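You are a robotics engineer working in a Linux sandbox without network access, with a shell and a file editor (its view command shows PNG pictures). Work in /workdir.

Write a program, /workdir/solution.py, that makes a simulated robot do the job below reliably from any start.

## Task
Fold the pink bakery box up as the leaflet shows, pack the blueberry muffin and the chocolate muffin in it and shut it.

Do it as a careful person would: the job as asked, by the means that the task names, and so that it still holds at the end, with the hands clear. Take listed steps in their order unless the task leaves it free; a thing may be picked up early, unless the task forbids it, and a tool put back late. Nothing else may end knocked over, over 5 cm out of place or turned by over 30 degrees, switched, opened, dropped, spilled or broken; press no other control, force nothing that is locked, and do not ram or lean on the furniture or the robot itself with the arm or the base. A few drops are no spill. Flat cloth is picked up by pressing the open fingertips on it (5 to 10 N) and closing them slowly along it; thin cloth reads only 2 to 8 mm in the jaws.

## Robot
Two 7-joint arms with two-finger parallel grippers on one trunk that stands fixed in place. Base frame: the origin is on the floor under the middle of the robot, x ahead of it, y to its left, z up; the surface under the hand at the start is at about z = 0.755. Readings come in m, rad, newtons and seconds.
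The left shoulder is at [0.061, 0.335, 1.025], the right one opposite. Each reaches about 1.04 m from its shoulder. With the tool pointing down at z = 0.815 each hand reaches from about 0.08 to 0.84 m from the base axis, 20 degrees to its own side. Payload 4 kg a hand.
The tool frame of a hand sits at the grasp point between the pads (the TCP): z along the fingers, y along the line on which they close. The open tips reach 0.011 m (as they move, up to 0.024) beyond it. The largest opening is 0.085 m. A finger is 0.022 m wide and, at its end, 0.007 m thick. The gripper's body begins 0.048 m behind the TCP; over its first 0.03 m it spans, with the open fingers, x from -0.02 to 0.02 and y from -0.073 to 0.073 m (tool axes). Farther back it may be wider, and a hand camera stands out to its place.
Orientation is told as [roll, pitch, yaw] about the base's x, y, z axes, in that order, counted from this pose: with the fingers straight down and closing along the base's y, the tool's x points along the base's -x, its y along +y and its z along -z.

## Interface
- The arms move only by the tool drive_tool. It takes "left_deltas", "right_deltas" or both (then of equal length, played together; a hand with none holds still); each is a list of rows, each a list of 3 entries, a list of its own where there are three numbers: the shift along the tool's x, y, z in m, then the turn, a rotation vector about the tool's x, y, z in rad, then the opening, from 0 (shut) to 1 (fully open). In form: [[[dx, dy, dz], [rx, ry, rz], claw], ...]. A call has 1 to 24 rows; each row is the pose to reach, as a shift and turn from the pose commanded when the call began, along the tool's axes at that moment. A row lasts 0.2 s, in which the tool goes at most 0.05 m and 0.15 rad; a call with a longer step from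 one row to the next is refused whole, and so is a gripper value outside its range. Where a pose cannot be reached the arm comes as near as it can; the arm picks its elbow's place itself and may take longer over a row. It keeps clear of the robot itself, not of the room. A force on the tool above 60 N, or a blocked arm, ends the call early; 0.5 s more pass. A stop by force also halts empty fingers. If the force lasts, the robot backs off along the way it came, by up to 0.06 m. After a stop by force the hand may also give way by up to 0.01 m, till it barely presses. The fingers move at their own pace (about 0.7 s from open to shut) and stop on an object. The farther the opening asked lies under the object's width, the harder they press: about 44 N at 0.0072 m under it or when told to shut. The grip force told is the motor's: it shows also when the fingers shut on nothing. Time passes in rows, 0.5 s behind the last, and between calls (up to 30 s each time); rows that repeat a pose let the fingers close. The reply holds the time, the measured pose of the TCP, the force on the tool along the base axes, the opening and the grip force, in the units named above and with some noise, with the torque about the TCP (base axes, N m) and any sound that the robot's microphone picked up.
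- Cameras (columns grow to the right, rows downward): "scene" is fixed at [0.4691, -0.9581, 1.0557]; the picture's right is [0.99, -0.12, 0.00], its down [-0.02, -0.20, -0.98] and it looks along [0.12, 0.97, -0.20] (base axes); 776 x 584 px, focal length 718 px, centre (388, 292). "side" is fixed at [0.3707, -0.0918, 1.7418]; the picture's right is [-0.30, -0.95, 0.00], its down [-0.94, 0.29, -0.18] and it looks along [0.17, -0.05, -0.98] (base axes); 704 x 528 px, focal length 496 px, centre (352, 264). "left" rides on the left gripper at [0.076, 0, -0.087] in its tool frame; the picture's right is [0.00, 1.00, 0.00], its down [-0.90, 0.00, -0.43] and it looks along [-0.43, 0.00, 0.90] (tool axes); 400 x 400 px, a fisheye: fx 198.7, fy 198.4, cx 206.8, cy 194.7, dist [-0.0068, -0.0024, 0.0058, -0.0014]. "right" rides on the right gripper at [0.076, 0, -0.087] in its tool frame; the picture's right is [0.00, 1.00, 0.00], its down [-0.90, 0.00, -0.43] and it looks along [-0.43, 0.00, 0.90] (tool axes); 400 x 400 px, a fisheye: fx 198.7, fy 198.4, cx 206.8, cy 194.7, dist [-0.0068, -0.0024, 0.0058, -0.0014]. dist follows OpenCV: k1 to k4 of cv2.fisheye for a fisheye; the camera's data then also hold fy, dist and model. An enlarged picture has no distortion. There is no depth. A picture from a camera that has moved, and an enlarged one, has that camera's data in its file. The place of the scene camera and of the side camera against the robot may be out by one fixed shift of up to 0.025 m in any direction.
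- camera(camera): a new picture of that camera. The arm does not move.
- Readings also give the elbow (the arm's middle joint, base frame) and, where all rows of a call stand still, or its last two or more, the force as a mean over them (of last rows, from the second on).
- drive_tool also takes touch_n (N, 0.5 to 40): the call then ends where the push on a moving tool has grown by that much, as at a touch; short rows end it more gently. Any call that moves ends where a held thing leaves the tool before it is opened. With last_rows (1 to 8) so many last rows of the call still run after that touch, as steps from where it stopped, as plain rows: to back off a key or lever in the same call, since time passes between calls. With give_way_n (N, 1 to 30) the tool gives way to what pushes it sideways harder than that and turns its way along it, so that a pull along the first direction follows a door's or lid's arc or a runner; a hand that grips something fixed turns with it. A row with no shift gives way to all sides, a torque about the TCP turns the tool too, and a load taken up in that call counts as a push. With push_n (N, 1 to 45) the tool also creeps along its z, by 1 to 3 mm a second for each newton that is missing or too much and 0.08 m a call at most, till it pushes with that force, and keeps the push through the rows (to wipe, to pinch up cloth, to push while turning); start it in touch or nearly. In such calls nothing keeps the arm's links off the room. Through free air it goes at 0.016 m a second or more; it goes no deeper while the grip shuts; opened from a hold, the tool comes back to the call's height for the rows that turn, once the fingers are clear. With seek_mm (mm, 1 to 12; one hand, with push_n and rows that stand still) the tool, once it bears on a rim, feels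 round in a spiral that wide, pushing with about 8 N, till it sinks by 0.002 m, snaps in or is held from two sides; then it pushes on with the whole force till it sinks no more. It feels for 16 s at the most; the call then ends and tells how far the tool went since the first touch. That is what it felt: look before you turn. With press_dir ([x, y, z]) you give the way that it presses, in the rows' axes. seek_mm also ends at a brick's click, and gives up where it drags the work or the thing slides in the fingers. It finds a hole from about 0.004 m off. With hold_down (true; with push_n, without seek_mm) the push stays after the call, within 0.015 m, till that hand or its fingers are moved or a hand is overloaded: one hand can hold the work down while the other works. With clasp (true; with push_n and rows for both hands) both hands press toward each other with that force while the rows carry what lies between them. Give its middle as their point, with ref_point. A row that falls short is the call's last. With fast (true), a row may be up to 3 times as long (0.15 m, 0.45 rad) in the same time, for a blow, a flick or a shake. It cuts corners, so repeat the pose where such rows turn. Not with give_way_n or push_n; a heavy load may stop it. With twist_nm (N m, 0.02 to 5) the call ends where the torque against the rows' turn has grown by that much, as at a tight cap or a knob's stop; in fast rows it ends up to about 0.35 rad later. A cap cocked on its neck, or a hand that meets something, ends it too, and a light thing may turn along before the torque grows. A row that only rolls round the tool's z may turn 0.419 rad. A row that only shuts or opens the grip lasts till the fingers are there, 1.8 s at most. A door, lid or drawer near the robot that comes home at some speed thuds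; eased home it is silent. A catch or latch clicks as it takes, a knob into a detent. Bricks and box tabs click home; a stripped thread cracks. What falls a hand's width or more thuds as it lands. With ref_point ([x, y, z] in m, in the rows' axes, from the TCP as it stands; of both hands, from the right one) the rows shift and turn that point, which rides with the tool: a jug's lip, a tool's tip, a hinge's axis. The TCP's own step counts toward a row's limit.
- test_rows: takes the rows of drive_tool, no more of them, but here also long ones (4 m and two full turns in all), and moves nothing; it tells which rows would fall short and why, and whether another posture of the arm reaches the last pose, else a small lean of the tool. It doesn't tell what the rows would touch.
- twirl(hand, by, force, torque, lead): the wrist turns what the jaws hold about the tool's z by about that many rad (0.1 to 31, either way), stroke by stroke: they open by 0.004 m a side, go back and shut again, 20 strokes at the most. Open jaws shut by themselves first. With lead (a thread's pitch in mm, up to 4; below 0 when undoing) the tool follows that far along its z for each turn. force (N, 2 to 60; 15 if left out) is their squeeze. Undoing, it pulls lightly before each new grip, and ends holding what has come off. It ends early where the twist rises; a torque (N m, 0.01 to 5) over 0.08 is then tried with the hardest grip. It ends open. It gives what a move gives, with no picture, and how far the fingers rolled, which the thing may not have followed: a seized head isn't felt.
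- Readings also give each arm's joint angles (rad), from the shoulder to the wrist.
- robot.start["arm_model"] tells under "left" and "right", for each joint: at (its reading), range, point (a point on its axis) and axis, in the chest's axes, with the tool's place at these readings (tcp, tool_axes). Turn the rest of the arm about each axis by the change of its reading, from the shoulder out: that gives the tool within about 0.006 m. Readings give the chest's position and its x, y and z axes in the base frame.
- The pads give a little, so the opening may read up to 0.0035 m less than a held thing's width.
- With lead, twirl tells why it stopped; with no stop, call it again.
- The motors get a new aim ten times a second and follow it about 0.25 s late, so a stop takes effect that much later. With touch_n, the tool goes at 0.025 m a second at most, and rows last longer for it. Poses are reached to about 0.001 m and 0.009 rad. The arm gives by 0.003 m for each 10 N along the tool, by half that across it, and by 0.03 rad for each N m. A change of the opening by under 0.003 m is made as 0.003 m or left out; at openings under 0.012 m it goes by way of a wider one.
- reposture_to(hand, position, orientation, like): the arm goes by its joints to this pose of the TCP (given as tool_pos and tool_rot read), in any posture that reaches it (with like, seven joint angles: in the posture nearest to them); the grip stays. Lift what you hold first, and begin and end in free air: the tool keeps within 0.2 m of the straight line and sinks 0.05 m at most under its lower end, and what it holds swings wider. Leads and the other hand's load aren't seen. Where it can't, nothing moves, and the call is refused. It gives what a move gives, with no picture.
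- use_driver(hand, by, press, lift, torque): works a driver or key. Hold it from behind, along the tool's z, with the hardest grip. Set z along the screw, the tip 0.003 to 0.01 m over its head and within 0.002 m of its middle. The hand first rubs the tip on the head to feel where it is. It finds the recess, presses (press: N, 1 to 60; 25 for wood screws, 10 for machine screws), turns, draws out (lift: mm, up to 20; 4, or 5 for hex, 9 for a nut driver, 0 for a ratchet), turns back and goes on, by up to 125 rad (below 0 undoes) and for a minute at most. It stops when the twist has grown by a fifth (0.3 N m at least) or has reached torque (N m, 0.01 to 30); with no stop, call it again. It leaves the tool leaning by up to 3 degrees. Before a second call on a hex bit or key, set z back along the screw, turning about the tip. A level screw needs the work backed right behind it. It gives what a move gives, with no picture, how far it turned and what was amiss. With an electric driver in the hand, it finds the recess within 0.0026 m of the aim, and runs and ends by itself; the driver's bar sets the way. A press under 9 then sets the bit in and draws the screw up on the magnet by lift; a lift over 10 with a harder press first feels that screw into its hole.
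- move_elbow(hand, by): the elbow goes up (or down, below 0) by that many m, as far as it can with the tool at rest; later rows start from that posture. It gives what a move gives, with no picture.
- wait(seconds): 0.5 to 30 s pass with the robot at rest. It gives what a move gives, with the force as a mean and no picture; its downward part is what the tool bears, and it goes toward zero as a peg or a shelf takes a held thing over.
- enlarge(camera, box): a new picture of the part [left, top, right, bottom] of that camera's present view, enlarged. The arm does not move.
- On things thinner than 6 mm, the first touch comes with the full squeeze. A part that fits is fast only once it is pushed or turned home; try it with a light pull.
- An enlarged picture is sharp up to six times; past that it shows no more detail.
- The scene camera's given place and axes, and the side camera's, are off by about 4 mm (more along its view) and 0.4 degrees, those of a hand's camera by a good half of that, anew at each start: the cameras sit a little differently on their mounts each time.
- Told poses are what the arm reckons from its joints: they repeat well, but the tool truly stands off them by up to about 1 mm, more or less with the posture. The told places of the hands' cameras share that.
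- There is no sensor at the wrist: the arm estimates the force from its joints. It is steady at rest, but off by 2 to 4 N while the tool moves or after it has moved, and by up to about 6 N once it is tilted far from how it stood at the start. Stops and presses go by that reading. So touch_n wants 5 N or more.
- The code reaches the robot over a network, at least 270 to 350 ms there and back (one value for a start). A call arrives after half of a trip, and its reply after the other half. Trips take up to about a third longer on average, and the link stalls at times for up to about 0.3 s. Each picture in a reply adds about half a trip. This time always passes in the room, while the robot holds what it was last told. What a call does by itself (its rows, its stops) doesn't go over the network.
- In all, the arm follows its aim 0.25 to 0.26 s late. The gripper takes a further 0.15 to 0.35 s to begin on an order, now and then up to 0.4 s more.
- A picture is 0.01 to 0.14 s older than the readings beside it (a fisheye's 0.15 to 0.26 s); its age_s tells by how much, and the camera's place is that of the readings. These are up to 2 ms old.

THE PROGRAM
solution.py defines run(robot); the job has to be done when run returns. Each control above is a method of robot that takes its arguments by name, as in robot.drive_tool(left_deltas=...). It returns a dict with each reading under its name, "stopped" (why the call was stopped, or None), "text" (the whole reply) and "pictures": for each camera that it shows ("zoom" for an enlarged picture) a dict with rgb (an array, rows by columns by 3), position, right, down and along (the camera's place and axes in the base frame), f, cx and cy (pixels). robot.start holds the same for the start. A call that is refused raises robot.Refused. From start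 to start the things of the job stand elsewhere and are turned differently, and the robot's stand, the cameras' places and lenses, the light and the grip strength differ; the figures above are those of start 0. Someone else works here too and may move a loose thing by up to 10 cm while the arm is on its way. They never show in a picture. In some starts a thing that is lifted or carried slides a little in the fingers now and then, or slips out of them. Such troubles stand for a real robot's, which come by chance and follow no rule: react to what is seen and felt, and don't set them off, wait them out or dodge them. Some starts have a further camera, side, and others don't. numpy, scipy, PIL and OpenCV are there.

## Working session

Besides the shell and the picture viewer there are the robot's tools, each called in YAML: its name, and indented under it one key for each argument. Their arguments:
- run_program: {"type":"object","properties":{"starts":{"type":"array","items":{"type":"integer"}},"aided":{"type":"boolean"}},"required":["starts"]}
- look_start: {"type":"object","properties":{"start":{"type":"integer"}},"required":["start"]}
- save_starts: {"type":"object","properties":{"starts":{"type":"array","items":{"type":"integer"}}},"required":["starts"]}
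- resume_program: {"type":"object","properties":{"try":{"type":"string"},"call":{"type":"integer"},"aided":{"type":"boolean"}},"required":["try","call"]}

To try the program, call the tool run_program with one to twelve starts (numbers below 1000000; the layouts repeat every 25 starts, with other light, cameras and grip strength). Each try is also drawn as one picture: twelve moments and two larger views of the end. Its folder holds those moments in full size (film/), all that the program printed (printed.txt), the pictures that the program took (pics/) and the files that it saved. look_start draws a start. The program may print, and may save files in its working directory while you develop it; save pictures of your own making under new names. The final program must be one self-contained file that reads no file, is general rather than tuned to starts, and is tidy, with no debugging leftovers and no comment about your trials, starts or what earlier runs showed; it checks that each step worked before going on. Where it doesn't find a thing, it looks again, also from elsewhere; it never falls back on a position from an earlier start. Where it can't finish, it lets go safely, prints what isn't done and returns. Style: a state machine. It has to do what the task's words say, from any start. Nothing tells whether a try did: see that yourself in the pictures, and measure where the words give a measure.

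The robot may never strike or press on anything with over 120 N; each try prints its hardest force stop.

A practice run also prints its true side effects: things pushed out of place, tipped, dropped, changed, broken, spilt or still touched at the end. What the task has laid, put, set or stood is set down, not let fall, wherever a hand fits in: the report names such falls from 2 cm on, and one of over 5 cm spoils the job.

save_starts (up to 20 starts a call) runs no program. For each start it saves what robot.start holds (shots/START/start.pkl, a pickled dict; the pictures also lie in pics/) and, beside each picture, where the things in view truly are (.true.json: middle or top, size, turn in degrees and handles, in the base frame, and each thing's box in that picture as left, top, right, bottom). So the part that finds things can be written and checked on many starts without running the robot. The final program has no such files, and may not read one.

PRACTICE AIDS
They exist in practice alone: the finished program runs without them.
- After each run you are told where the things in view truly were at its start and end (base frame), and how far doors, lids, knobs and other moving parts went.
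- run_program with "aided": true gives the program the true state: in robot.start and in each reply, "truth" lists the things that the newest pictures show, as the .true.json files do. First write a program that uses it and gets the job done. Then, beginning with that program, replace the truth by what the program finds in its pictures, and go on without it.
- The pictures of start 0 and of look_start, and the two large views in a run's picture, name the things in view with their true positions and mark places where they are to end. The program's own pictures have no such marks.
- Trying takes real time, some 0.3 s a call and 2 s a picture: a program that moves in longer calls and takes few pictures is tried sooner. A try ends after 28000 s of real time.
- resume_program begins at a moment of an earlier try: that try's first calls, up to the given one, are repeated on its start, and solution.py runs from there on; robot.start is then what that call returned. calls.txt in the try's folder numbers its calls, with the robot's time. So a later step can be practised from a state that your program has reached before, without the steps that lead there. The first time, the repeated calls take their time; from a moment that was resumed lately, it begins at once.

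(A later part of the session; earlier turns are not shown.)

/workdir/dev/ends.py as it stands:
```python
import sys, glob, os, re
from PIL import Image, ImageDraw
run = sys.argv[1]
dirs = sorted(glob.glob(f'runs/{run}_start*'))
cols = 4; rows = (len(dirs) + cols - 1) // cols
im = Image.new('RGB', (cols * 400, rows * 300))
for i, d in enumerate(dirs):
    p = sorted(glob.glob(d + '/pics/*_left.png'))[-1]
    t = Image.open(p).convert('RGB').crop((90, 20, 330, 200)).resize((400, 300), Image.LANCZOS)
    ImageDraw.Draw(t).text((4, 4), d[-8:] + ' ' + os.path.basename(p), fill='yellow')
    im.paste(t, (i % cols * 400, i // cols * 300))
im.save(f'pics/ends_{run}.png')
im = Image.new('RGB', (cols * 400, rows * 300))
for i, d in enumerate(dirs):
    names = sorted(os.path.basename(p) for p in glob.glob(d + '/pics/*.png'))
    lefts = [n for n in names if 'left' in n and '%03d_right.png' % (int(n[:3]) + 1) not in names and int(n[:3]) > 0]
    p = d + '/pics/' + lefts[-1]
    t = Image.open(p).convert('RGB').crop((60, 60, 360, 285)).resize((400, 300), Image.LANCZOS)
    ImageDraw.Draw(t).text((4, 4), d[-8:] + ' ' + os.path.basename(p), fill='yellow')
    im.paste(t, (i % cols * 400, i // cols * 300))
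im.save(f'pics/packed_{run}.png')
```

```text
truly, at the start (base frame, m): pink bakery box middle [0.471, -0.234, 0.756], turned -110.0 degrees; blueberry muffin middle [0.577, 0.081, 0.787], turned -175.0 degrees; pink bakery box inside top [0.475, -0.236, 0.757], turned -110.0 degrees; chocolate muffin middle [0.568, 0.181, 0.787], turned -135.0 degrees; pink bakery box right outer wall middle [0.435, -0.335, 0.756], turned to -0.0 degrees (shut 90.0, open 0.0); pink bakery box right wall top middle [0.423, -0.366, 0.756], turned to -0.0 degrees (shut 90.0, open 0.0); pink bakery box right front ear middle [0.371, -0.296, 0.756], turned to -0.0 degrees (shut 90.0, open 0.0); pink bakery box right inner wall middle [0.412, -0.397, 0.756], turned to -0.0 degrees (shut 90.0, open 0.0); muffin board middle [0.572, 0.131, 0.761], turned 5.0 degrees; pink bakery box right back ear middle [0.508, -0.346, 0.756], turned to 0.0 degrees (shut 90.0, open 0.0); pink bakery box front wall middle [0.401, -0.209, 0.756], turned to 0.0 degrees (shut 90.0, open 0.0); pink bakery box back wall middle [0.541, -0.26, 0.756], turned to -0.0 degrees (shut 90.0, open 0.0); pink bakery box left inner wall middle [0.53, -0.072, 0.756], turned to -0.0 degrees (shut 90.0, open 0.0); pink bakery box right lid wing middle [0.579, -0.369, 0.756], turned to 0.0 degrees (shut 90.0, open 0.0); pink bakery box left wall top middle [0.519, -0.102, 0.756], turned to -0.0 degrees (shut 90.0, open 0.0); pink bakery box left front ear middle [0.434, -0.123, 0.756], turned to -0.0 degrees (shut 90.0, open 0.0)
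truly, at the end (base frame, m): pink bakery box middle [0.414, -0.249, 0.756], turned -89.0 degrees; blueberry muffin middle [0.429, -0.277, 0.777], turned 123.0 degrees; pink bakery box inside top [0.418, -0.248, 0.757], turned -89.0 degrees; chocolate muffin middle [0.428, -0.218, 0.777], turned 154.0 degrees; pink bakery box left wall top middle [0.412, -0.175, 0.818], turned to 88.4 degrees (shut 90.0, open 0.0); pink bakery box right wall top middle [0.415, -0.322, 0.818], turned to 90.3 degrees (shut 90.0, open 0.0); pink bakery box left outer wall middle [0.412, -0.173, 0.787], turned to 89.6 degrees (shut 90.0, open 0.0); pink bakery box right outer wall middle [0.415, -0.325, 0.787], turned to 89.6 degrees (shut 90.0, open 0.0); pink bakery box right front ear middle [0.39, -0.323, 0.785], turned to 89.3 degrees (shut 90.0, open 0.0); pink bakery box left front ear middle [0.387, -0.175, 0.785], turned to 89.3 degrees (shut 90.0, open 0.0); pink bakery box left inner wall middle [0.412, -0.178, 0.788], turned to 91.0 degrees (shut 90.0, open 0.0); pink bakery box left lid wing middle [0.414, -0.183, 0.793], turned to 95.7 degrees (shut 90.0, open 0.0); pink bakery box right inner wall middle [0.415, -0.319, 0.788], turned to 89.0 degrees (shut 90.0, open 0.0); pink bakery box right lid wing middle [0.416, -0.314, 0.793], turned to 96.3 degrees (shut 90.0, open 0.0); pink bakery box left back ear middle [0.437, -0.174, 0.785], turned to 89.4 degrees (shut 90.0, open 0.0); pink bakery box lid middle [0.414, -0.249, 0.816], turned to 91.5 degrees (shut 90.0, open 0.0)
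truly, parts that move: pink bakery box right outer wall turns from 90 (shut) to 0 (open) degrees: -0 at the start, -0 to 90.4 on the way, 89.6 at the end; pink bakery box right wall top turns from 90 (shut) to 0 (open) degrees: -0 at the start, -0 to 92.2 on the way, 90.3 at the end; pink bakery box right front ear turns from 90 (shut) to 0 (open) degrees: -0 at the start, -30.7 to 155.5 on the way, 89.3 at the end; pink bakery box right inner wall turns from 90 (shut) to 0 (open) degrees: -0 at the start, -0 to 107 on the way, 89 at the end; pink bakery box right back ear turns from 90 (shut) to 0 (open) degrees: 0 at the start, -14.2 to 153.9 on the way, 89.4 at the end; pink bakery box front wall turns from 90 (shut) to 0 (open) degrees: 0 at the start, 0 to 151.1 on the way, 89.2 at the end; pink bakery box back wall turns from 90 (shut) to 0 (open) degrees: -0 at the start, -0 to 145 on the way, 91.1 at the end; pink bakery box left inner wall turns from 90 (shut) to 0 (open) degrees: -0 at the start, -0 to 107.1 on the way, 91 at the end
done

start 418: the program ran to its end; ended at 589 s after 213 calls; force stops 0; side effects: none; picture: runs/089_start418/film.png
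truly, at the start (base frame, m): pink bakery box middle [0.45, -0.042, 0.756], turned -90.0 degrees; blueberry muffin middle [0.548, 0.237, 0.788], turned -67.0 degrees; pink bakery box inside top [0.454, -0.042, 0.757], turned -90.0 degrees; chocolate muffin middle [0.456, 0.199, 0.788], turned -27.0 degrees; pink bakery box right back ear middle [0.523, -0.134, 0.756], turned to 0.0 degrees (shut 90.0, open 0.0); pink bakery box right wall top middle [0.451, -0.183, 0.756], turned to -0.0 degrees (shut 90.0, open 0.0); pink bakery box right outer wall middle [0.451, -0.149, 0.756], turned to 0.0 degrees (shut 90.0, open 0.0); pink bakery box right inner wall middle [0.451, -0.215, 0.756], turned to -0.0 degrees (shut 90.0, open 0.0); pink bakery box right lid wing middle [0.599, -0.132, 0.756], turned to 0.0 degrees (shut 90.0, open 0.0); pink bakery box back wall middle [0.525, -0.042, 0.756], turned to -0.0 degrees (shut 90.0, open 0.0); pink bakery box right front ear middle [0.378, -0.135, 0.756], turned to 0.0 degrees (shut 90.0, open 0.0); pink bakery box lid middle [0.598, -0.042, 0.756], turned to 0.0 degrees (shut 90.0, open 0.0); muffin board middle [0.502, 0.218, 0.762], turned 113.0 degrees; pink bakery box front wall middle [0.376, -0.043, 0.756], turned to 0.0 degrees (shut 90.0, open 0.0); pink bakery box tuck flap middle [0.668, -0.041, 0.756], turned to 0.0 degrees (shut 90.0, open 0.0); pink bakery box left back ear middle [0.522, 0.05, 0.756], turned to 0.0 degrees (shut 90.0, open 0.0)
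truly, at the end (base frame, m): pink bakery box middle [0.413, -0.187, 0.756], turned -85.0 degrees; blueberry muffin middle [0.425, -0.154, 0.777], turned -141.0 degrees; pink bakery box inside top [0.417, -0.187, 0.757], turned -85.0 degrees; chocolate muffin middle [0.431, -0.214, 0.777], turned -94.0 degrees; pink bakery box left wall top middle [0.407, -0.113, 0.818], turned to 86.6 degrees (shut 90.0, open 0.0); pink bakery box right wall top middle [0.419, -0.26, 0.818], turned to 90.4 degrees (shut 90.0, open 0.0); pink bakery box right front ear middle [0.393, -0.262, 0.785], turned to 89.3 degrees (shut 90.0, open 0.0); pink bakery box left outer wall middle [0.407, -0.111, 0.787], turned to 89.6 degrees (shut 90.0, open 0.0); pink bakery box right outer wall middle [0.419, -0.263, 0.787], turned to 89.6 degrees (shut 90.0, open 0.0); pink bakery box left inner wall middle [0.407, -0.116, 0.788], turned to 92.8 degrees (shut 90.0, open 0.0); pink bakery box left front ear middle [0.382, -0.116, 0.785], turned to 89.3 degrees (shut 90.0, open 0.0); pink bakery box right inner wall middle [0.418, -0.258, 0.788], turned to 88.9 degrees (shut 90.0, open 0.0); pink bakery box right lid wing middle [0.419, -0.252, 0.793], turned to 96.3 degrees (shut 90.0, open 0.0); pink bakery box left lid wing middle [0.409, -0.123, 0.793], turned to 97.6 degrees (shut 90.0, open 0.0); pink bakery box left back ear middle [0.431, -0.112, 0.785], turned to 89.4 degrees (shut 90.0, open 0.0); pink bakery box right back ear middle [0.443, -0.258, 0.785], turned to 89.4 degrees (shut 90.0, open 0.0)
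truly, parts that move: pink bakery box right back ear turns from 90 (shut) to 0 (open) degrees: 0 at the start, -15 to 155.2 on the way, 89.4 at the end; pink bakery box right wall top turns from 90 (shut) to 0 (open) degrees: -0 at the start, -0 to 90.4 on the way, 90.4 at the end; pink bakery box right outer wall turns from 90 (shut) to 0 (open) degrees: 0 at the start, 0 to 90.4 on the way, 89.6 at the end; pink bakery box right inner wall turns from 90 (shut) to 0 (open) degrees: -0 at the start, -0 to 106.9 on the way, 88.9 at the end; pink bakery box right lid wing turns from 90 (shut) to 0 (open) degrees: 0 at the start, -0.3 to 163.4 on the way, 96.3 at the end; pink bakery box back wall turns from 90 (shut) to 0 (open) degrees: -0 at the start, -0 to 145.4 on the way, 91.2 at the end; pink bakery box right front ear turns from 90 (shut) to 0 (open) degrees: 0 at the start, -36.3 to 152.8 on the way, 89.3 at the end; pink bakery box lid turns from 90 (shut) to 0 (open) degrees: 0 at the start, -3 to 91.5 on the way, 91.5 at the end
done

start 419: the program ran to its end; ended at 548 s after 201 calls; force stops 0; side effects: none; picture: runs/089_start419/film.png
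truly, at the start (base frame, m): pink bakery box middle [0.474, -0.151, 0.756], turned -80.0 degrees; blueberry muffin middle [0.53, 0.133, 0.787], turned 84.0 degrees; pink bakery box inside top [0.478, -0.15, 0.757], turned -80.0 degrees; chocolate muffin middle [0.629, 0.122, 0.787], turned 124.0 degrees; muffin board middle [0.579, 0.128, 0.761], turned -96.0 degrees; pink bakery box left inner wall middle [0.444, 0.02, 0.756], turned to -0.0 degrees (shut 90.0, open 0.0); pink bakery box left wall top middle [0.45, -0.013, 0.756], turned to -0.0 degrees (shut 90.0, open 0.0); pink bakery box left back ear middle [0.53, -0.047, 0.756], turned to 0.0 degrees (shut 90.0, open 0.0); pink bakery box right wall top middle [0.499, -0.289, 0.756], turned to -0.0 degrees (shut 90.0, open 0.0); pink bakery box right outer wall middle [0.493, -0.256, 0.756], turned to -0.0 degrees (shut 90.0, open 0.0); pink bakery box left lid wing middle [0.604, -0.036, 0.756], turned to 0.0 degrees (shut 90.0, open 0.0); pink bakery box right front ear middle [0.419, -0.254, 0.756], turned to -0.0 degrees (shut 90.0, open 0.0); pink bakery box right inner wall middle [0.505, -0.321, 0.756], turned to -0.0 degrees (shut 90.0, open 0.0); pink bakery box left outer wall middle [0.456, -0.045, 0.756], turned to -0.0 degrees (shut 90.0, open 0.0); pink bakery box right back ear middle [0.562, -0.229, 0.756], turned to 0.0 degrees (shut 90.0, open 0.0); pink bakery box front wall middle [0.401, -0.164, 0.756], turned to -0.0 degrees (shut 90.0, open 0.0)
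truly, at the end (base frame, m): pink bakery box middle [0.47, -0.206, 0.756], turned -90.0 degrees; blueberry muffin middle [0.485, -0.234, 0.777], turned 16.0 degrees; pink bakery box inside top [0.474, -0.206, 0.757], turned -90.0 degrees; chocolate muffin middle [0.485, -0.176, 0.777], turned 54.0 degrees; pink bakery box right wall top middle [0.47, -0.28, 0.818], turned to 88.3 degrees (shut 90.0, open 0.0); pink bakery box left wall top middle [0.47, -0.132, 0.818], turned to 87.7 degrees (shut 90.0, open 0.0); pink bakery box right outer wall middle [0.47, -0.282, 0.787], turned to 89.6 degrees (shut 90.0, open 0.0); pink bakery box left outer wall middle [0.47, -0.13, 0.787], turned to 89.6 degrees (shut 90.0, open 0.0); pink bakery box right front ear middle [0.444, -0.279, 0.785], turned to 89.3 degrees (shut 90.0, open 0.0); pink bakery box left front ear middle [0.445, -0.132, 0.785], turned to 89.3 degrees (shut 90.0, open 0.0); pink bakery box right inner wall middle [0.47, -0.277, 0.788], turned to 91.0 degrees (shut 90.0, open 0.0); pink bakery box right lid wing middle [0.471, -0.271, 0.794], turned to 96.1 degrees (shut 90.0, open 0.0); pink bakery box left lid wing middle [0.471, -0.14, 0.794], turned to 95.2 degrees (shut 90.0, open 0.0); pink bakery box left inner wall middle [0.47, -0.135, 0.788], turned to 91.7 degrees (shut 90.0, open 0.0); pink bakery box right back ear middle [0.494, -0.279, 0.785], turned to 89.4 degrees (shut 90.0, open 0.0); pink bakery box left back ear middle [0.495, -0.132, 0.785], turned to 89.4 degrees (shut 90.0, open 0.0)
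truly, parts that move: pink bakery box left inner wall turns from 90 (shut) to 0 (open) degrees: -0 at the start, -0 to 105.9 on the way, 91.7 at the end; pink bakery box left wall top turns from 90 (shut) to 0 (open) degrees: -0 at the start, -0 to 88.6 on the way, 87.7 at the end; pink bakery box left back ear turns from 90 (shut) to 0 (open) degrees: 0 at the start, -18.1 to 153.8 on the way, 89.4 at the end; pink bakery box right wall top turns from 90 (shut) to 0 (open) degrees: -0 at the start, -0 to 88.3 on the way, 88.3 at the end; pink bakery box right outer wall turns from 90 (shut) to 0 (open) degrees: -0 at the start, -0 to 90.4 on the way, 89.6 at the end; pink bakery box left lid wing turns from 90 (shut) to 0 (open) degrees: 0 at the start, 0 to 161.5 on the way, 95.2 at the end; pink bakery box right front ear turns from 90 (shut) to 0 (open) degrees: -0 at the start, -29.2 to 156.1 on the way, 89.3 at the end; pink bakery box right inner wall turns from 90 (shut) to 0 (open) degrees: -0 at the start, -0 to 105.2 on the way, 91 at the end
done

start 420: the program ran to its end; ended at 547 s after 200 calls; force stops 0; side effects: none; picture: runs/089_start420/film.png
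truly, at the start (base frame, m): pink bakery box middle [0.471, -0.134, 0.756], turned -104.0 degrees; blueberry muffin middle [0.486, 0.162, 0.787], turned 85.0 degrees; pink bakery box inside top [0.474, -0.135, 0.757], turned -104.0 degrees; chocolate muffin middle [0.586, 0.154, 0.787], turned 125.0 degrees; muffin board middle [0.536, 0.158, 0.761], turned -95.0 degrees; pink bakery box left inner wall middle [0.512, 0.033, 0.756], turned to -0.0 degrees (shut 90.0, open 0.0); pink bakery box right back ear middle [0.519, -0.241, 0.756], turned to 0.0 degrees (shut 90.0, open 0.0); pink bakery box left wall top middle [0.504, 0.002, 0.756], turned to -0.0 degrees (shut 90.0, open 0.0); pink bakery box back wall middle [0.543, -0.152, 0.756], turned to -0.0 degrees (shut 90.0, open 0.0); pink bakery box right outer wall middle [0.445, -0.238, 0.756], turned to -0.0 degrees (shut 90.0, open 0.0); pink bakery box right wall top middle [0.437, -0.271, 0.756], turned to -0.0 degrees (shut 90.0, open 0.0); pink bakery box right lid wing middle [0.592, -0.257, 0.756], turned to 0.0 degrees (shut 90.0, open 0.0); pink bakery box lid middle [0.614, -0.17, 0.756], turned to -0.0 degrees (shut 90.0, open 0.0); pink bakery box left outer wall middle [0.496, -0.03, 0.756], turned to -0.0 degrees (shut 90.0, open 0.0); pink bakery box right front ear middle [0.378, -0.206, 0.756], turned to -0.0 degrees (shut 90.0, open 0.0); pink bakery box right inner wall middle [0.429, -0.302, 0.756], turned to -0.0 degrees (shut 90.0, open 0.0)
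truly, at the end (base frame, m): pink bakery box middle [0.417, -0.188, 0.756], turned -89.0 degrees; blueberry muffin middle [0.433, -0.217, 0.777], turned 17.0 degrees; pink bakery box inside top [0.421, -0.188, 0.757], turned -89.0 degrees; chocolate muffin middle [0.43, -0.158, 0.777], turned 55.0 degrees; pink bakery box right wall top middle [0.418, -0.262, 0.818], turned to 88.6 degrees (shut 90.0, open 0.0); pink bakery box left wall top middle [0.415, -0.115, 0.818], turned to 86.6 degrees (shut 90.0, open 0.0); pink bakery box right outer wall middle [0.419, -0.264, 0.787], turned to 89.6 degrees (shut 90.0, open 0.0); pink bakery box left outer wall middle [0.415, -0.112, 0.787], turned to 89.6 degrees (shut 90.0, open 0.0); pink bakery box right front ear middle [0.393, -0.263, 0.785], turned to 89.3 degrees (shut 90.0, open 0.0); pink bakery box left front ear middle [0.389, -0.115, 0.785], turned to 89.3 degrees (shut 90.0, open 0.0); pink bakery box right inner wall middle [0.418, -0.259, 0.788], turned to 90.7 degrees (shut 90.0, open 0.0); pink bakery box left inner wall middle [0.415, -0.117, 0.788], turned to 92.7 degrees (shut 90.0, open 0.0); pink bakery box right lid wing middle [0.419, -0.253, 0.793], turned to 96.0 degrees (shut 90.0, open 0.0); pink bakery box left lid wing middle [0.416, -0.123, 0.793], turned to 95.6 degrees (shut 90.0, open 0.0); pink bakery box left back ear middle [0.439, -0.114, 0.785], turned to 89.4 degrees (shut 90.0, open 0.0); pink bakery box right back ear middle [0.443, -0.261, 0.785], turned to 89.4 degrees (shut 90.0, open 0.0)
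truly, parts that move: pink bakery box left inner wall turns from 90 (shut) to 0 (open) degrees: -0 at the start, -0 to 107.4 on the way, 92.7 at the end; pink bakery box right back ear turns from 90 (shut) to 0 (open) degrees: 0 at the start, -18.3 to 152.3 on the way, 89.4 at the end; pink bakery box left wall top turns from 90 (shut) to 0 (open) degrees: -0 at the start, -0 to 88.6 on the way, 86.6 at the end; pink bakery box back wall turns from 90 (shut) to 0 (open) degrees: -0 at the start, -0 to 146.1 on the way, 91.2 at the end; pink bakery box right outer wall turns from 90 (shut) to 0 (open) degrees: -0 at the start, -0 to 90.4 on the way, 89.6 at the end; pink bakery box right wall top turns from 90 (shut) to 0 (open) degrees: -0 at the start, -0 to 88.6 on the way, 88.6 at the end; pink bakery box right lid wing turns from 90 (shut) to 0 (open) degrees: 0 at the start, -0.3 to 163.4 on the way, 96 at the end; pink bakery box lid turns from 90 (shut) to 0 (open) degrees: -0 at the start, -1.8 to 91.5 on the way, 91.5 at the end
done

start 421: the program ran to its end; ended at 548 s after 200 calls; force stops 0; side effects: none; picture: runs/089_start421/film.png
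truly, at the start (base frame, m): pink bakery box middle [0.486, -0.151, 0.756], turned -85.0 degrees; blueberry muffin middle [0.622, 0.17, 0.787], turned -48.0 degrees; pink bakery box inside top [0.49, -0.151, 0.757], turned -85.0 degrees; chocolate muffin middle [0.548, 0.103, 0.787], turned -8.0 degrees; pink bakery box right outer wall middle [0.494, -0.258, 0.756], turned to -0.0 degrees (shut 90.0, open 0.0); pink bakery box right wall top middle [0.497, -0.291, 0.756], turned to -0.0 degrees (shut 90.0, open 0.0); muffin board middle [0.585, 0.137, 0.761], turned 132.0 degrees; pink bakery box right front ear middle [0.421, -0.249, 0.756], turned to -0.0 degrees (shut 90.0, open 0.0); pink bakery box right inner wall middle [0.499, -0.324, 0.756], turned to -0.0 degrees (shut 90.0, open 0.0); pink bakery box right back ear middle [0.565, -0.237, 0.756], turned to 0.0 degrees (shut 90.0, open 0.0); pink bakery box front wall middle [0.412, -0.157, 0.756], turned to 0.0 degrees (shut 90.0, open 0.0); pink bakery box back wall middle [0.56, -0.145, 0.756], turned to -0.0 degrees (shut 90.0, open 0.0); pink bakery box left inner wall middle [0.472, 0.021, 0.756], turned to -0.0 degrees (shut 90.0, open 0.0); pink bakery box right lid wing middle [0.64, -0.229, 0.756], turned to 0.0 degrees (shut 90.0, open 0.0); pink bakery box left wall top middle [0.474, -0.011, 0.756], turned to -0.0 degrees (shut 90.0, open 0.0); pink bakery box lid middle [0.633, -0.14, 0.756], turned to -0.0 degrees (shut 90.0, open 0.0)
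truly, at the end (base frame, m): pink bakery box middle [0.468, -0.221, 0.756], turned -89.0 degrees; blueberry muffin middle [0.483, -0.191, 0.777], turned -121.0 degrees; pink bakery box inside top [0.472, -0.221, 0.757], turned -89.0 degrees; chocolate muffin middle [0.483, -0.25, 0.777], turned -73.0 degrees; pink bakery box right wall top middle [0.47, -0.295, 0.818], turned to 90.4 degrees (shut 90.0, open 0.0); pink bakery box left wall top middle [0.467, -0.147, 0.818], turned to 87.6 degrees (shut 90.0, open 0.0); pink bakery box right outer wall middle [0.47, -0.297, 0.787], turned to 89.6 degrees (shut 90.0, open 0.0); pink bakery box right front ear middle [0.444, -0.295, 0.785], turned to 89.4 degrees (shut 90.0, open 0.0); pink bakery box left outer wall middle [0.467, -0.145, 0.787], turned to 89.6 degrees (shut 90.0, open 0.0); pink bakery box right inner wall middle [0.47, -0.292, 0.788], turned to 88.9 degrees (shut 90.0, open 0.0); pink bakery box left front ear middle [0.441, -0.148, 0.785], turned to 89.4 degrees (shut 90.0, open 0.0); pink bakery box right lid wing middle [0.471, -0.285, 0.794], turned to 98.7 degrees (shut 90.0, open 0.0); pink bakery box left inner wall middle [0.467, -0.15, 0.788], turned to 91.7 degrees (shut 90.0, open 0.0); pink bakery box left lid wing middle [0.468, -0.156, 0.793], turned to 95.7 degrees (shut 90.0, open 0.0); pink bakery box right back ear middle [0.494, -0.294, 0.785], turned to 89.4 degrees (shut 90.0, open 0.0); pink bakery box left back ear middle [0.491, -0.147, 0.785], turned to 89.4 degrees (shut 90.0, open 0.0)
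truly, parts that move: pink bakery box right outer wall turns from 90 (shut) to 0 (open) degrees: -0 at the start, -0 to 90.4 on the way, 89.6 at the end; pink bakery box right wall top turns from 90 (shut) to 0 (open) degrees: -0 at the start, -0 to 92.8 on the way, 90.4 at the end; pink bakery box right front ear turns from 90 (shut) to 0 (open) degrees: -0 at the start, -28.9 to 156.7 on the way, 89.4 at the end; pink bakery box right inner wall turns from 90 (shut) to 0 (open) degrees: -0 at the start, -0 to 107.1 on the way, 88.9 at the end; pink bakery box right back ear turns from 90 (shut) to 0 (open) degrees: 0 at the start, -20.5 to 153.5 on the way, 89.4 at the end; pink bakery box front wall turns from 90 (shut) to 0 (open) degrees: 0 at the start, 0 to 150.7 on the way, 89.2 at the end; pink bakery box back wall turns from 90 (shut) to 0 (open) degrees: -0 at the start, -0 to 146.8 on the way, 91.2 at the end; pink bakery box left inner wall turns from 90 (shut) to 0 (open) degrees: -0 at the start, -0 to 106.3 on the way, 91.7 at the end
done

start 422: the program ran to its end; ended at 548 s after 200 calls; force stops 0; side effects: none; picture: runs/089_start422/film.png
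truly, at the start (base frame, m): pink bakery box middle [0.506, -0.135, 0.756], turned -91.0 degrees; blueberry muffin middle [0.478, 0.162, 0.787], turned 84.0 degrees; pink bakery box inside top [0.51, -0.135, 0.757], turned -91.0 degrees; chocolate muffin middle [0.578, 0.151, 0.787], turned 124.0 degrees; pink bakery box front wall middle [0.432, -0.134, 0.756], turned to 0.0 degrees (shut 90.0, open 0.0); pink bakery box right front ear middle [0.432, -0.227, 0.756], turned to -0.0 degrees (shut 90.0, open 0.0); muffin board middle [0.528, 0.157, 0.761], turned -96.0 degrees; pink bakery box right outer wall middle [0.505, -0.242, 0.756], turned to -0.0 degrees (shut 90.0, open 0.0); pink bakery box left front ear middle [0.434, -0.042, 0.756], turned to -0.0 degrees (shut 90.0, open 0.0); pink bakery box left inner wall middle [0.508, 0.038, 0.756], turned to -0.0 degrees (shut 90.0, open 0.0); pink bakery box right wall top middle [0.504, -0.276, 0.756], turned to -0.0 degrees (shut 90.0, open 0.0); pink bakery box left outer wall middle [0.507, -0.028, 0.756], turned to -0.0 degrees (shut 90.0, open 0.0); pink bakery box back wall middle [0.58, -0.136, 0.756], turned to -0.0 degrees (shut 90.0, open 0.0); pink bakery box left wall top middle [0.507, 0.005, 0.756], turned to -0.0 degrees (shut 90.0, open 0.0); pink bakery box right back ear middle [0.577, -0.228, 0.756], turned to 0.0 degrees (shut 90.0, open 0.0); pink bakery box right inner wall middle [0.504, -0.308, 0.756], turned to -0.0 degrees (shut 90.0, open 0.0)
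truly, at the end (base frame, m): pink bakery box middle [0.415, -0.187, 0.756], turned -88.0 degrees; blueberry muffin middle [0.431, -0.215, 0.777], turned 17.0 degrees; pink bakery box inside top [0.419, -0.186, 0.757], turned -88.0 degrees; chocolate muffin middle [0.429, -0.157, 0.777], turned 55.0 degrees; pink bakery box right wall top middle [0.417, -0.26, 0.818], turned to 90.4 degrees (shut 90.0, open 0.0); pink bakery box left wall top middle [0.413, -0.113, 0.818], turned to 88.0 degrees (shut 90.0, open 0.0); pink bakery box right outer wall middle [0.417, -0.263, 0.787], turned to 89.6 degrees (shut 90.0, open 0.0); pink bakery box left outer wall middle [0.413, -0.111, 0.787], turned to 89.6 degrees (shut 90.0, open 0.0); pink bakery box right front ear middle [0.392, -0.261, 0.785], turned to 89.3 degrees (shut 90.0, open 0.0); pink bakery box left front ear middle [0.388, -0.114, 0.785], turned to 89.3 degrees (shut 90.0, open 0.0); pink bakery box right inner wall middle [0.417, -0.257, 0.788], turned to 89.0 degrees (shut 90.0, open 0.0); pink bakery box left inner wall middle [0.413, -0.116, 0.788], turned to 91.3 degrees (shut 90.0, open 0.0); pink bakery box right lid wing middle [0.418, -0.251, 0.793], turned to 97.8 degrees (shut 90.0, open 0.0); pink bakery box left lid wing middle [0.415, -0.122, 0.793], turned to 98.2 degrees (shut 90.0, open 0.0); pink bakery box left back ear middle [0.438, -0.112, 0.785], turned to 89.4 degrees (shut 90.0, open 0.0); pink bakery box right back ear middle [0.441, -0.26, 0.785], turned to 89.4 degrees (shut 90.0, open 0.0)
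truly, parts that move: pink bakery box front wall turns from 90 (shut) to 0 (open) degrees: 0 at the start, 0 to 151.5 on the way, 89.2 at the end; pink bakery box right front ear turns from 90 (shut) to 0 (open) degrees: -0 at the start, -32.6 to 153.9 on the way, 89.3 at the end; pink bakery box right outer wall turns from 90 (shut) to 0 (open) degrees: -0 at the start, -0 to 90.4 on the way, 89.6 at the end; pink bakery box left front ear turns from 90 (shut) to 0 (open) degrees: -0 at the start, -32.6 to 153.5 on the way, 89.3 at the end; pink bakery box left inner wall turns from 90 (shut) to 0 (open) degrees: -0 at the start, -0 to 106.6 on the way, 91.3 at the end; pink bakery box right wall top turns from 90 (shut) to 0 (open) degrees: -0 at the start, -0 to 92.4 on the way, 90.4 at the end; pink bakery box left outer wall turns from 90 (shut) to 0 (open) degrees: -0 at the start, -0 to 90.4 on the way, 89.6 at the end; pink bakery box back wall turns from 90 (shut) to 0 (open) degrees: -0 at the start, -0 to 145.8 on the way, 91.2 at the end
done

start 423: the program ran to its end; ended at 545 s after 200 calls; force stops 0; side effects: none; picture: runs/089_start423/film.png
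truly, at the start (base frame, m): pink bakery box middle [0.493, -0.063, 0.756], turned -52.0 degrees; blueberry muffin middle [0.498, 0.259, 0.787], turned 73.0 degrees; pink bakery box inside top [0.496, -0.06, 0.757], turned -52.0 degrees; chocolate muffin middle [0.594, 0.23, 0.787], turned 113.0 degrees; pink bakery box right outer wall middle [0.559, -0.147, 0.756], turned to -0.0 degrees (shut 90.0, open 0.0); pink bakery box right front ear middle [0.493, -0.18, 0.756], turned to -0.0 degrees (shut 90.0, open 0.0); pink bakery box right wall top middle [0.58, -0.173, 0.756], turned to -0.0 degrees (shut 90.0, open 0.0); pink bakery box right back ear middle [0.607, -0.09, 0.756], turned to 0.0 degrees (shut 90.0, open 0.0); pink bakery box front wall middle [0.435, -0.108, 0.756], turned to 0.0 degrees (shut 90.0, open 0.0); pink bakery box right inner wall middle [0.6, -0.199, 0.756], turned to -0.0 degrees (shut 90.0, open 0.0); pink bakery box back wall middle [0.552, -0.016, 0.756], turned to -0.0 degrees (shut 90.0, open 0.0); pink bakery box right lid wing middle [0.665, -0.042, 0.756], turned to 0.0 degrees (shut 90.0, open 0.0); pink bakery box left front ear middle [0.379, -0.035, 0.756], turned to -0.0 degrees (shut 90.0, open 0.0); pink bakery box lid middle [0.61, 0.029, 0.756], turned to -0.0 degrees (shut 90.0, open 0.0); pink bakery box left outer wall middle [0.427, 0.022, 0.756], turned to -0.0 degrees (shut 90.0, open 0.0); pink bakery box left back ear middle [0.494, 0.055, 0.756], turned to 0.0 degrees (shut 90.0, open 0.0)
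truly, at the end (base frame, m): pink bakery box middle [0.462, -0.189, 0.756], turned -86.0 degrees; blueberry muffin middle [0.475, -0.158, 0.777], turned -5.0 degrees; pink bakery box inside top [0.466, -0.188, 0.757], turned -86.0 degrees; chocolate muffin middle [0.479, -0.217, 0.777], turned 39.0 degrees; pink bakery box left wall top middle [0.457, -0.115, 0.818], turned to 86.4 degrees (shut 90.0, open 0.0); pink bakery box right wall top middle [0.467, -0.262, 0.818], turned to 89.4 degrees (shut 90.0, open 0.0); pink bakery box left outer wall middle [0.457, -0.113, 0.787], turned to 89.6 degrees (shut 90.0, open 0.0); pink bakery box right front ear middle [0.442, -0.264, 0.785], turned to 89.3 degrees (shut 90.0, open 0.0); pink bakery box left front ear middle [0.432, -0.117, 0.785], turned to 89.3 degrees (shut 90.0, open 0.0); pink bakery box left inner wall middle [0.458, -0.118, 0.788], turned to 92.9 degrees (shut 90.0, open 0.0); pink bakery box left lid wing middle [0.459, -0.123, 0.793], turned to 95.5 degrees (shut 90.0, open 0.0); pink bakery box right outer wall middle [0.467, -0.264, 0.787], turned to 89.6 degrees (shut 90.0, open 0.0); pink bakery box right inner wall middle [0.467, -0.259, 0.788], turned to 89.9 degrees (shut 90.0, open 0.0); pink bakery box left back ear middle [0.482, -0.114, 0.785], turned to 89.4 degrees (shut 90.0, open 0.0); pink bakery box right lid wing middle [0.467, -0.252, 0.794], turned to 98.9 degrees (shut 90.0, open 0.0); pink bakery box right back ear middle [0.491, -0.261, 0.785], turned to 89.4 degrees (shut 90.0, open 0.0)
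truly, parts that move: pink bakery box right outer wall turns from 90 (shut) to 0 (open) degrees: -0 at the start, -0 to 90.4 on the way, 89.6 at the end; pink bakery box right front ear turns from 90 (shut) to 0 (open) degrees: -0 at the start, -27.7 to 155.2 on the way, 89.3 at the end; pink bakery box right wall top turns from 90 (shut) to 0 (open) degrees: -0 at the start, -0 to 89.5 on the way, 89.4 at the end; pink bakery box right back ear turns from 90 (shut) to 0 (open) degrees: 0 at the start, -17.8 to 153.1 on the way, 89.4 at the end; pink bakery box front wall turns from 90 (shut) to 0 (open) degrees: 0 at the start, 0 to 150.4 on the way, 89.3 at the end; pink bakery box right inner wall turns from 90 (shut) to 0 (open) degrees: -0 at the start, -0 to 105.9 on the way, 89.9 at the end; pink bakery box back wall turns from 90 (shut) to 0 (open) degrees: -0 at the start, -0 to 145.9 on the way, 91.1 at the end; pink bakery box right lid wing turns from 90 (shut) to 0 (open) degrees: 0 at the start, -0.5 to 167.7 on the way, 98.9 at the end
done
```

```bash
cd /workdir && python3 dev/ends.py 089 && cat runs/089_*/printed.txt | sort | uniq -c; cmp solution.py final_088.py && cmp solution.py runs/089_start423/solution.py && echo same; grep -n "open(\|pickle\|truth\|imwrite\|\.save\|/workdir" solution.py; grep -n "print(" solution.py; wc -l solution.py
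```

```text
     12 done
      1 fold_side: the front wall has slipped in the fingers
same
1207:        print('not done: ' + '; '.join(undone) if undone else 'done')
1214:            print(step.__name__ + ':', trouble)
1430 solution.py
```

View /workdir/pics/ends_089.png

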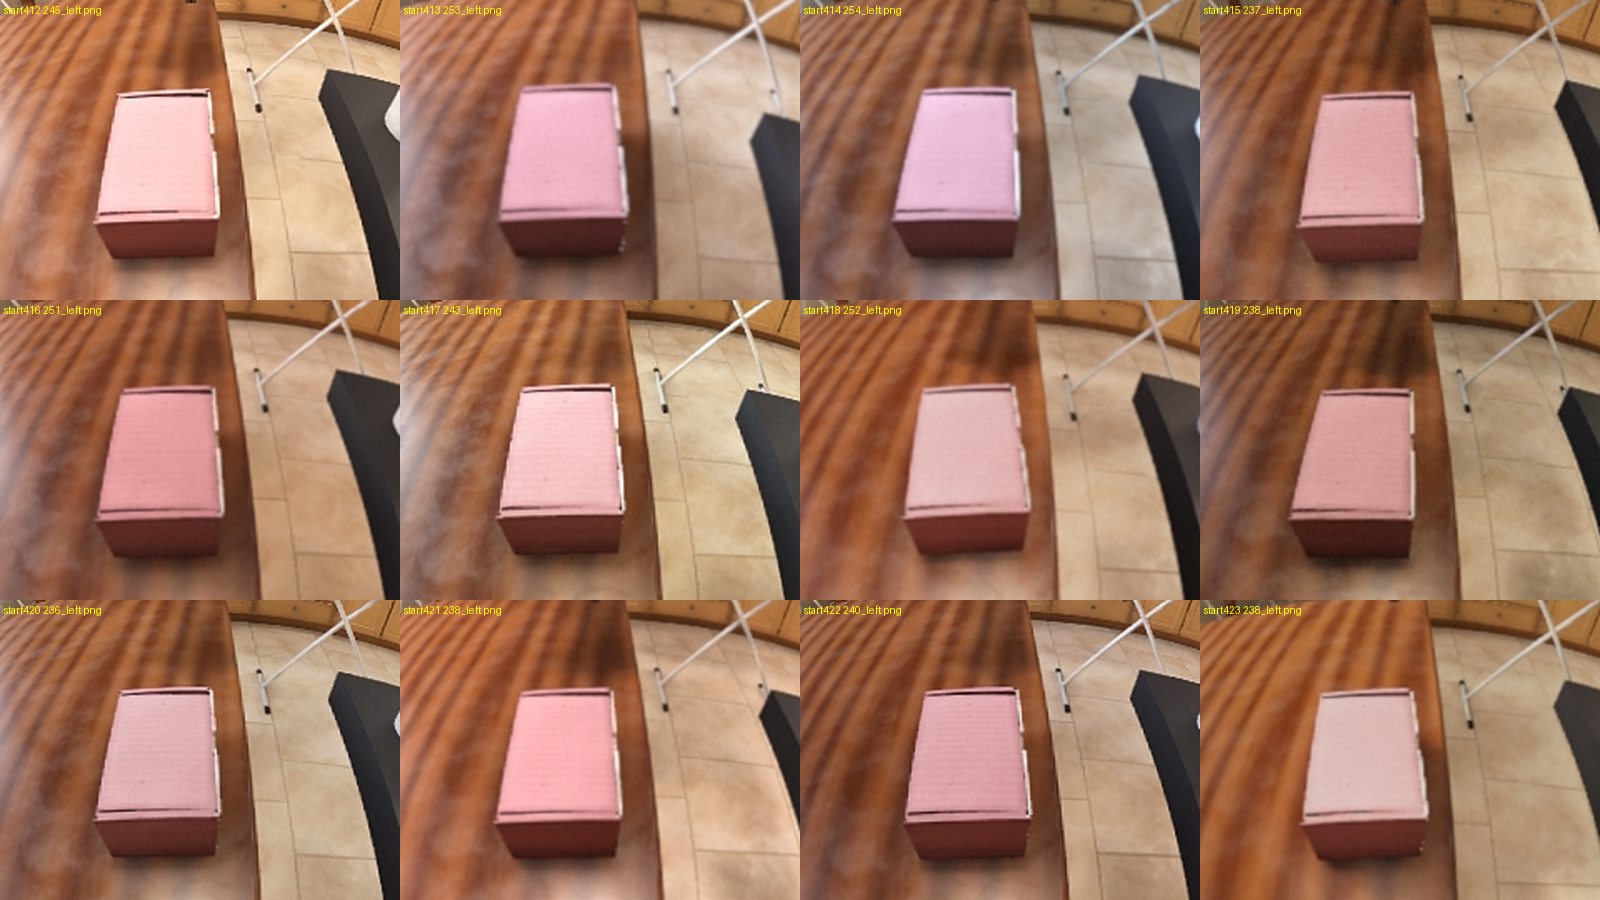

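View /workdir/pics/packed_089.png

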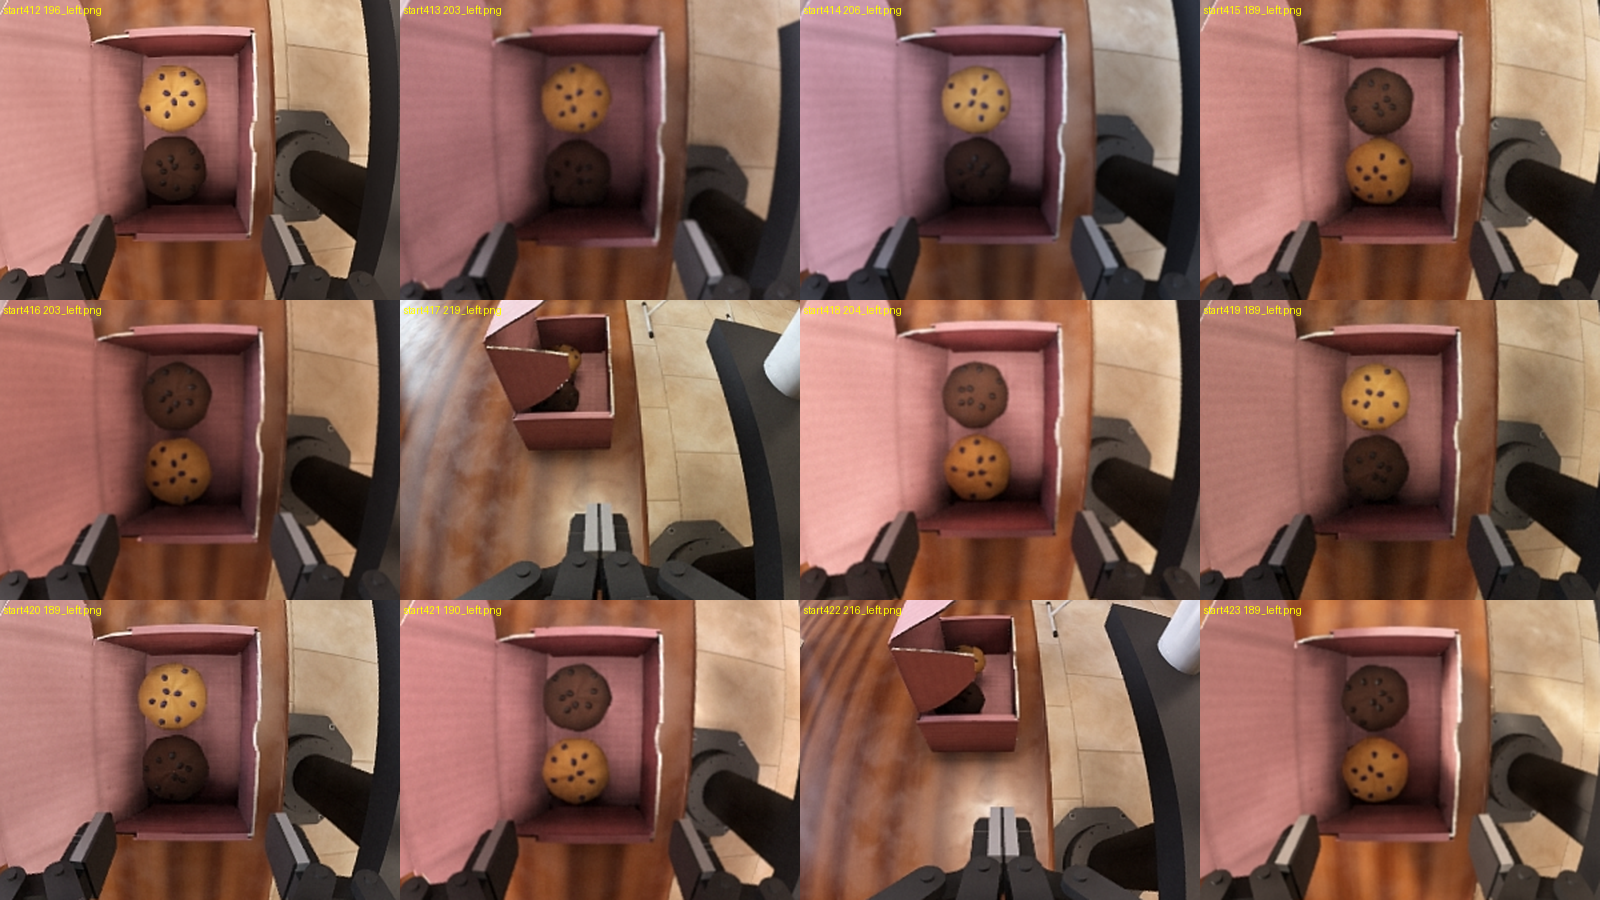

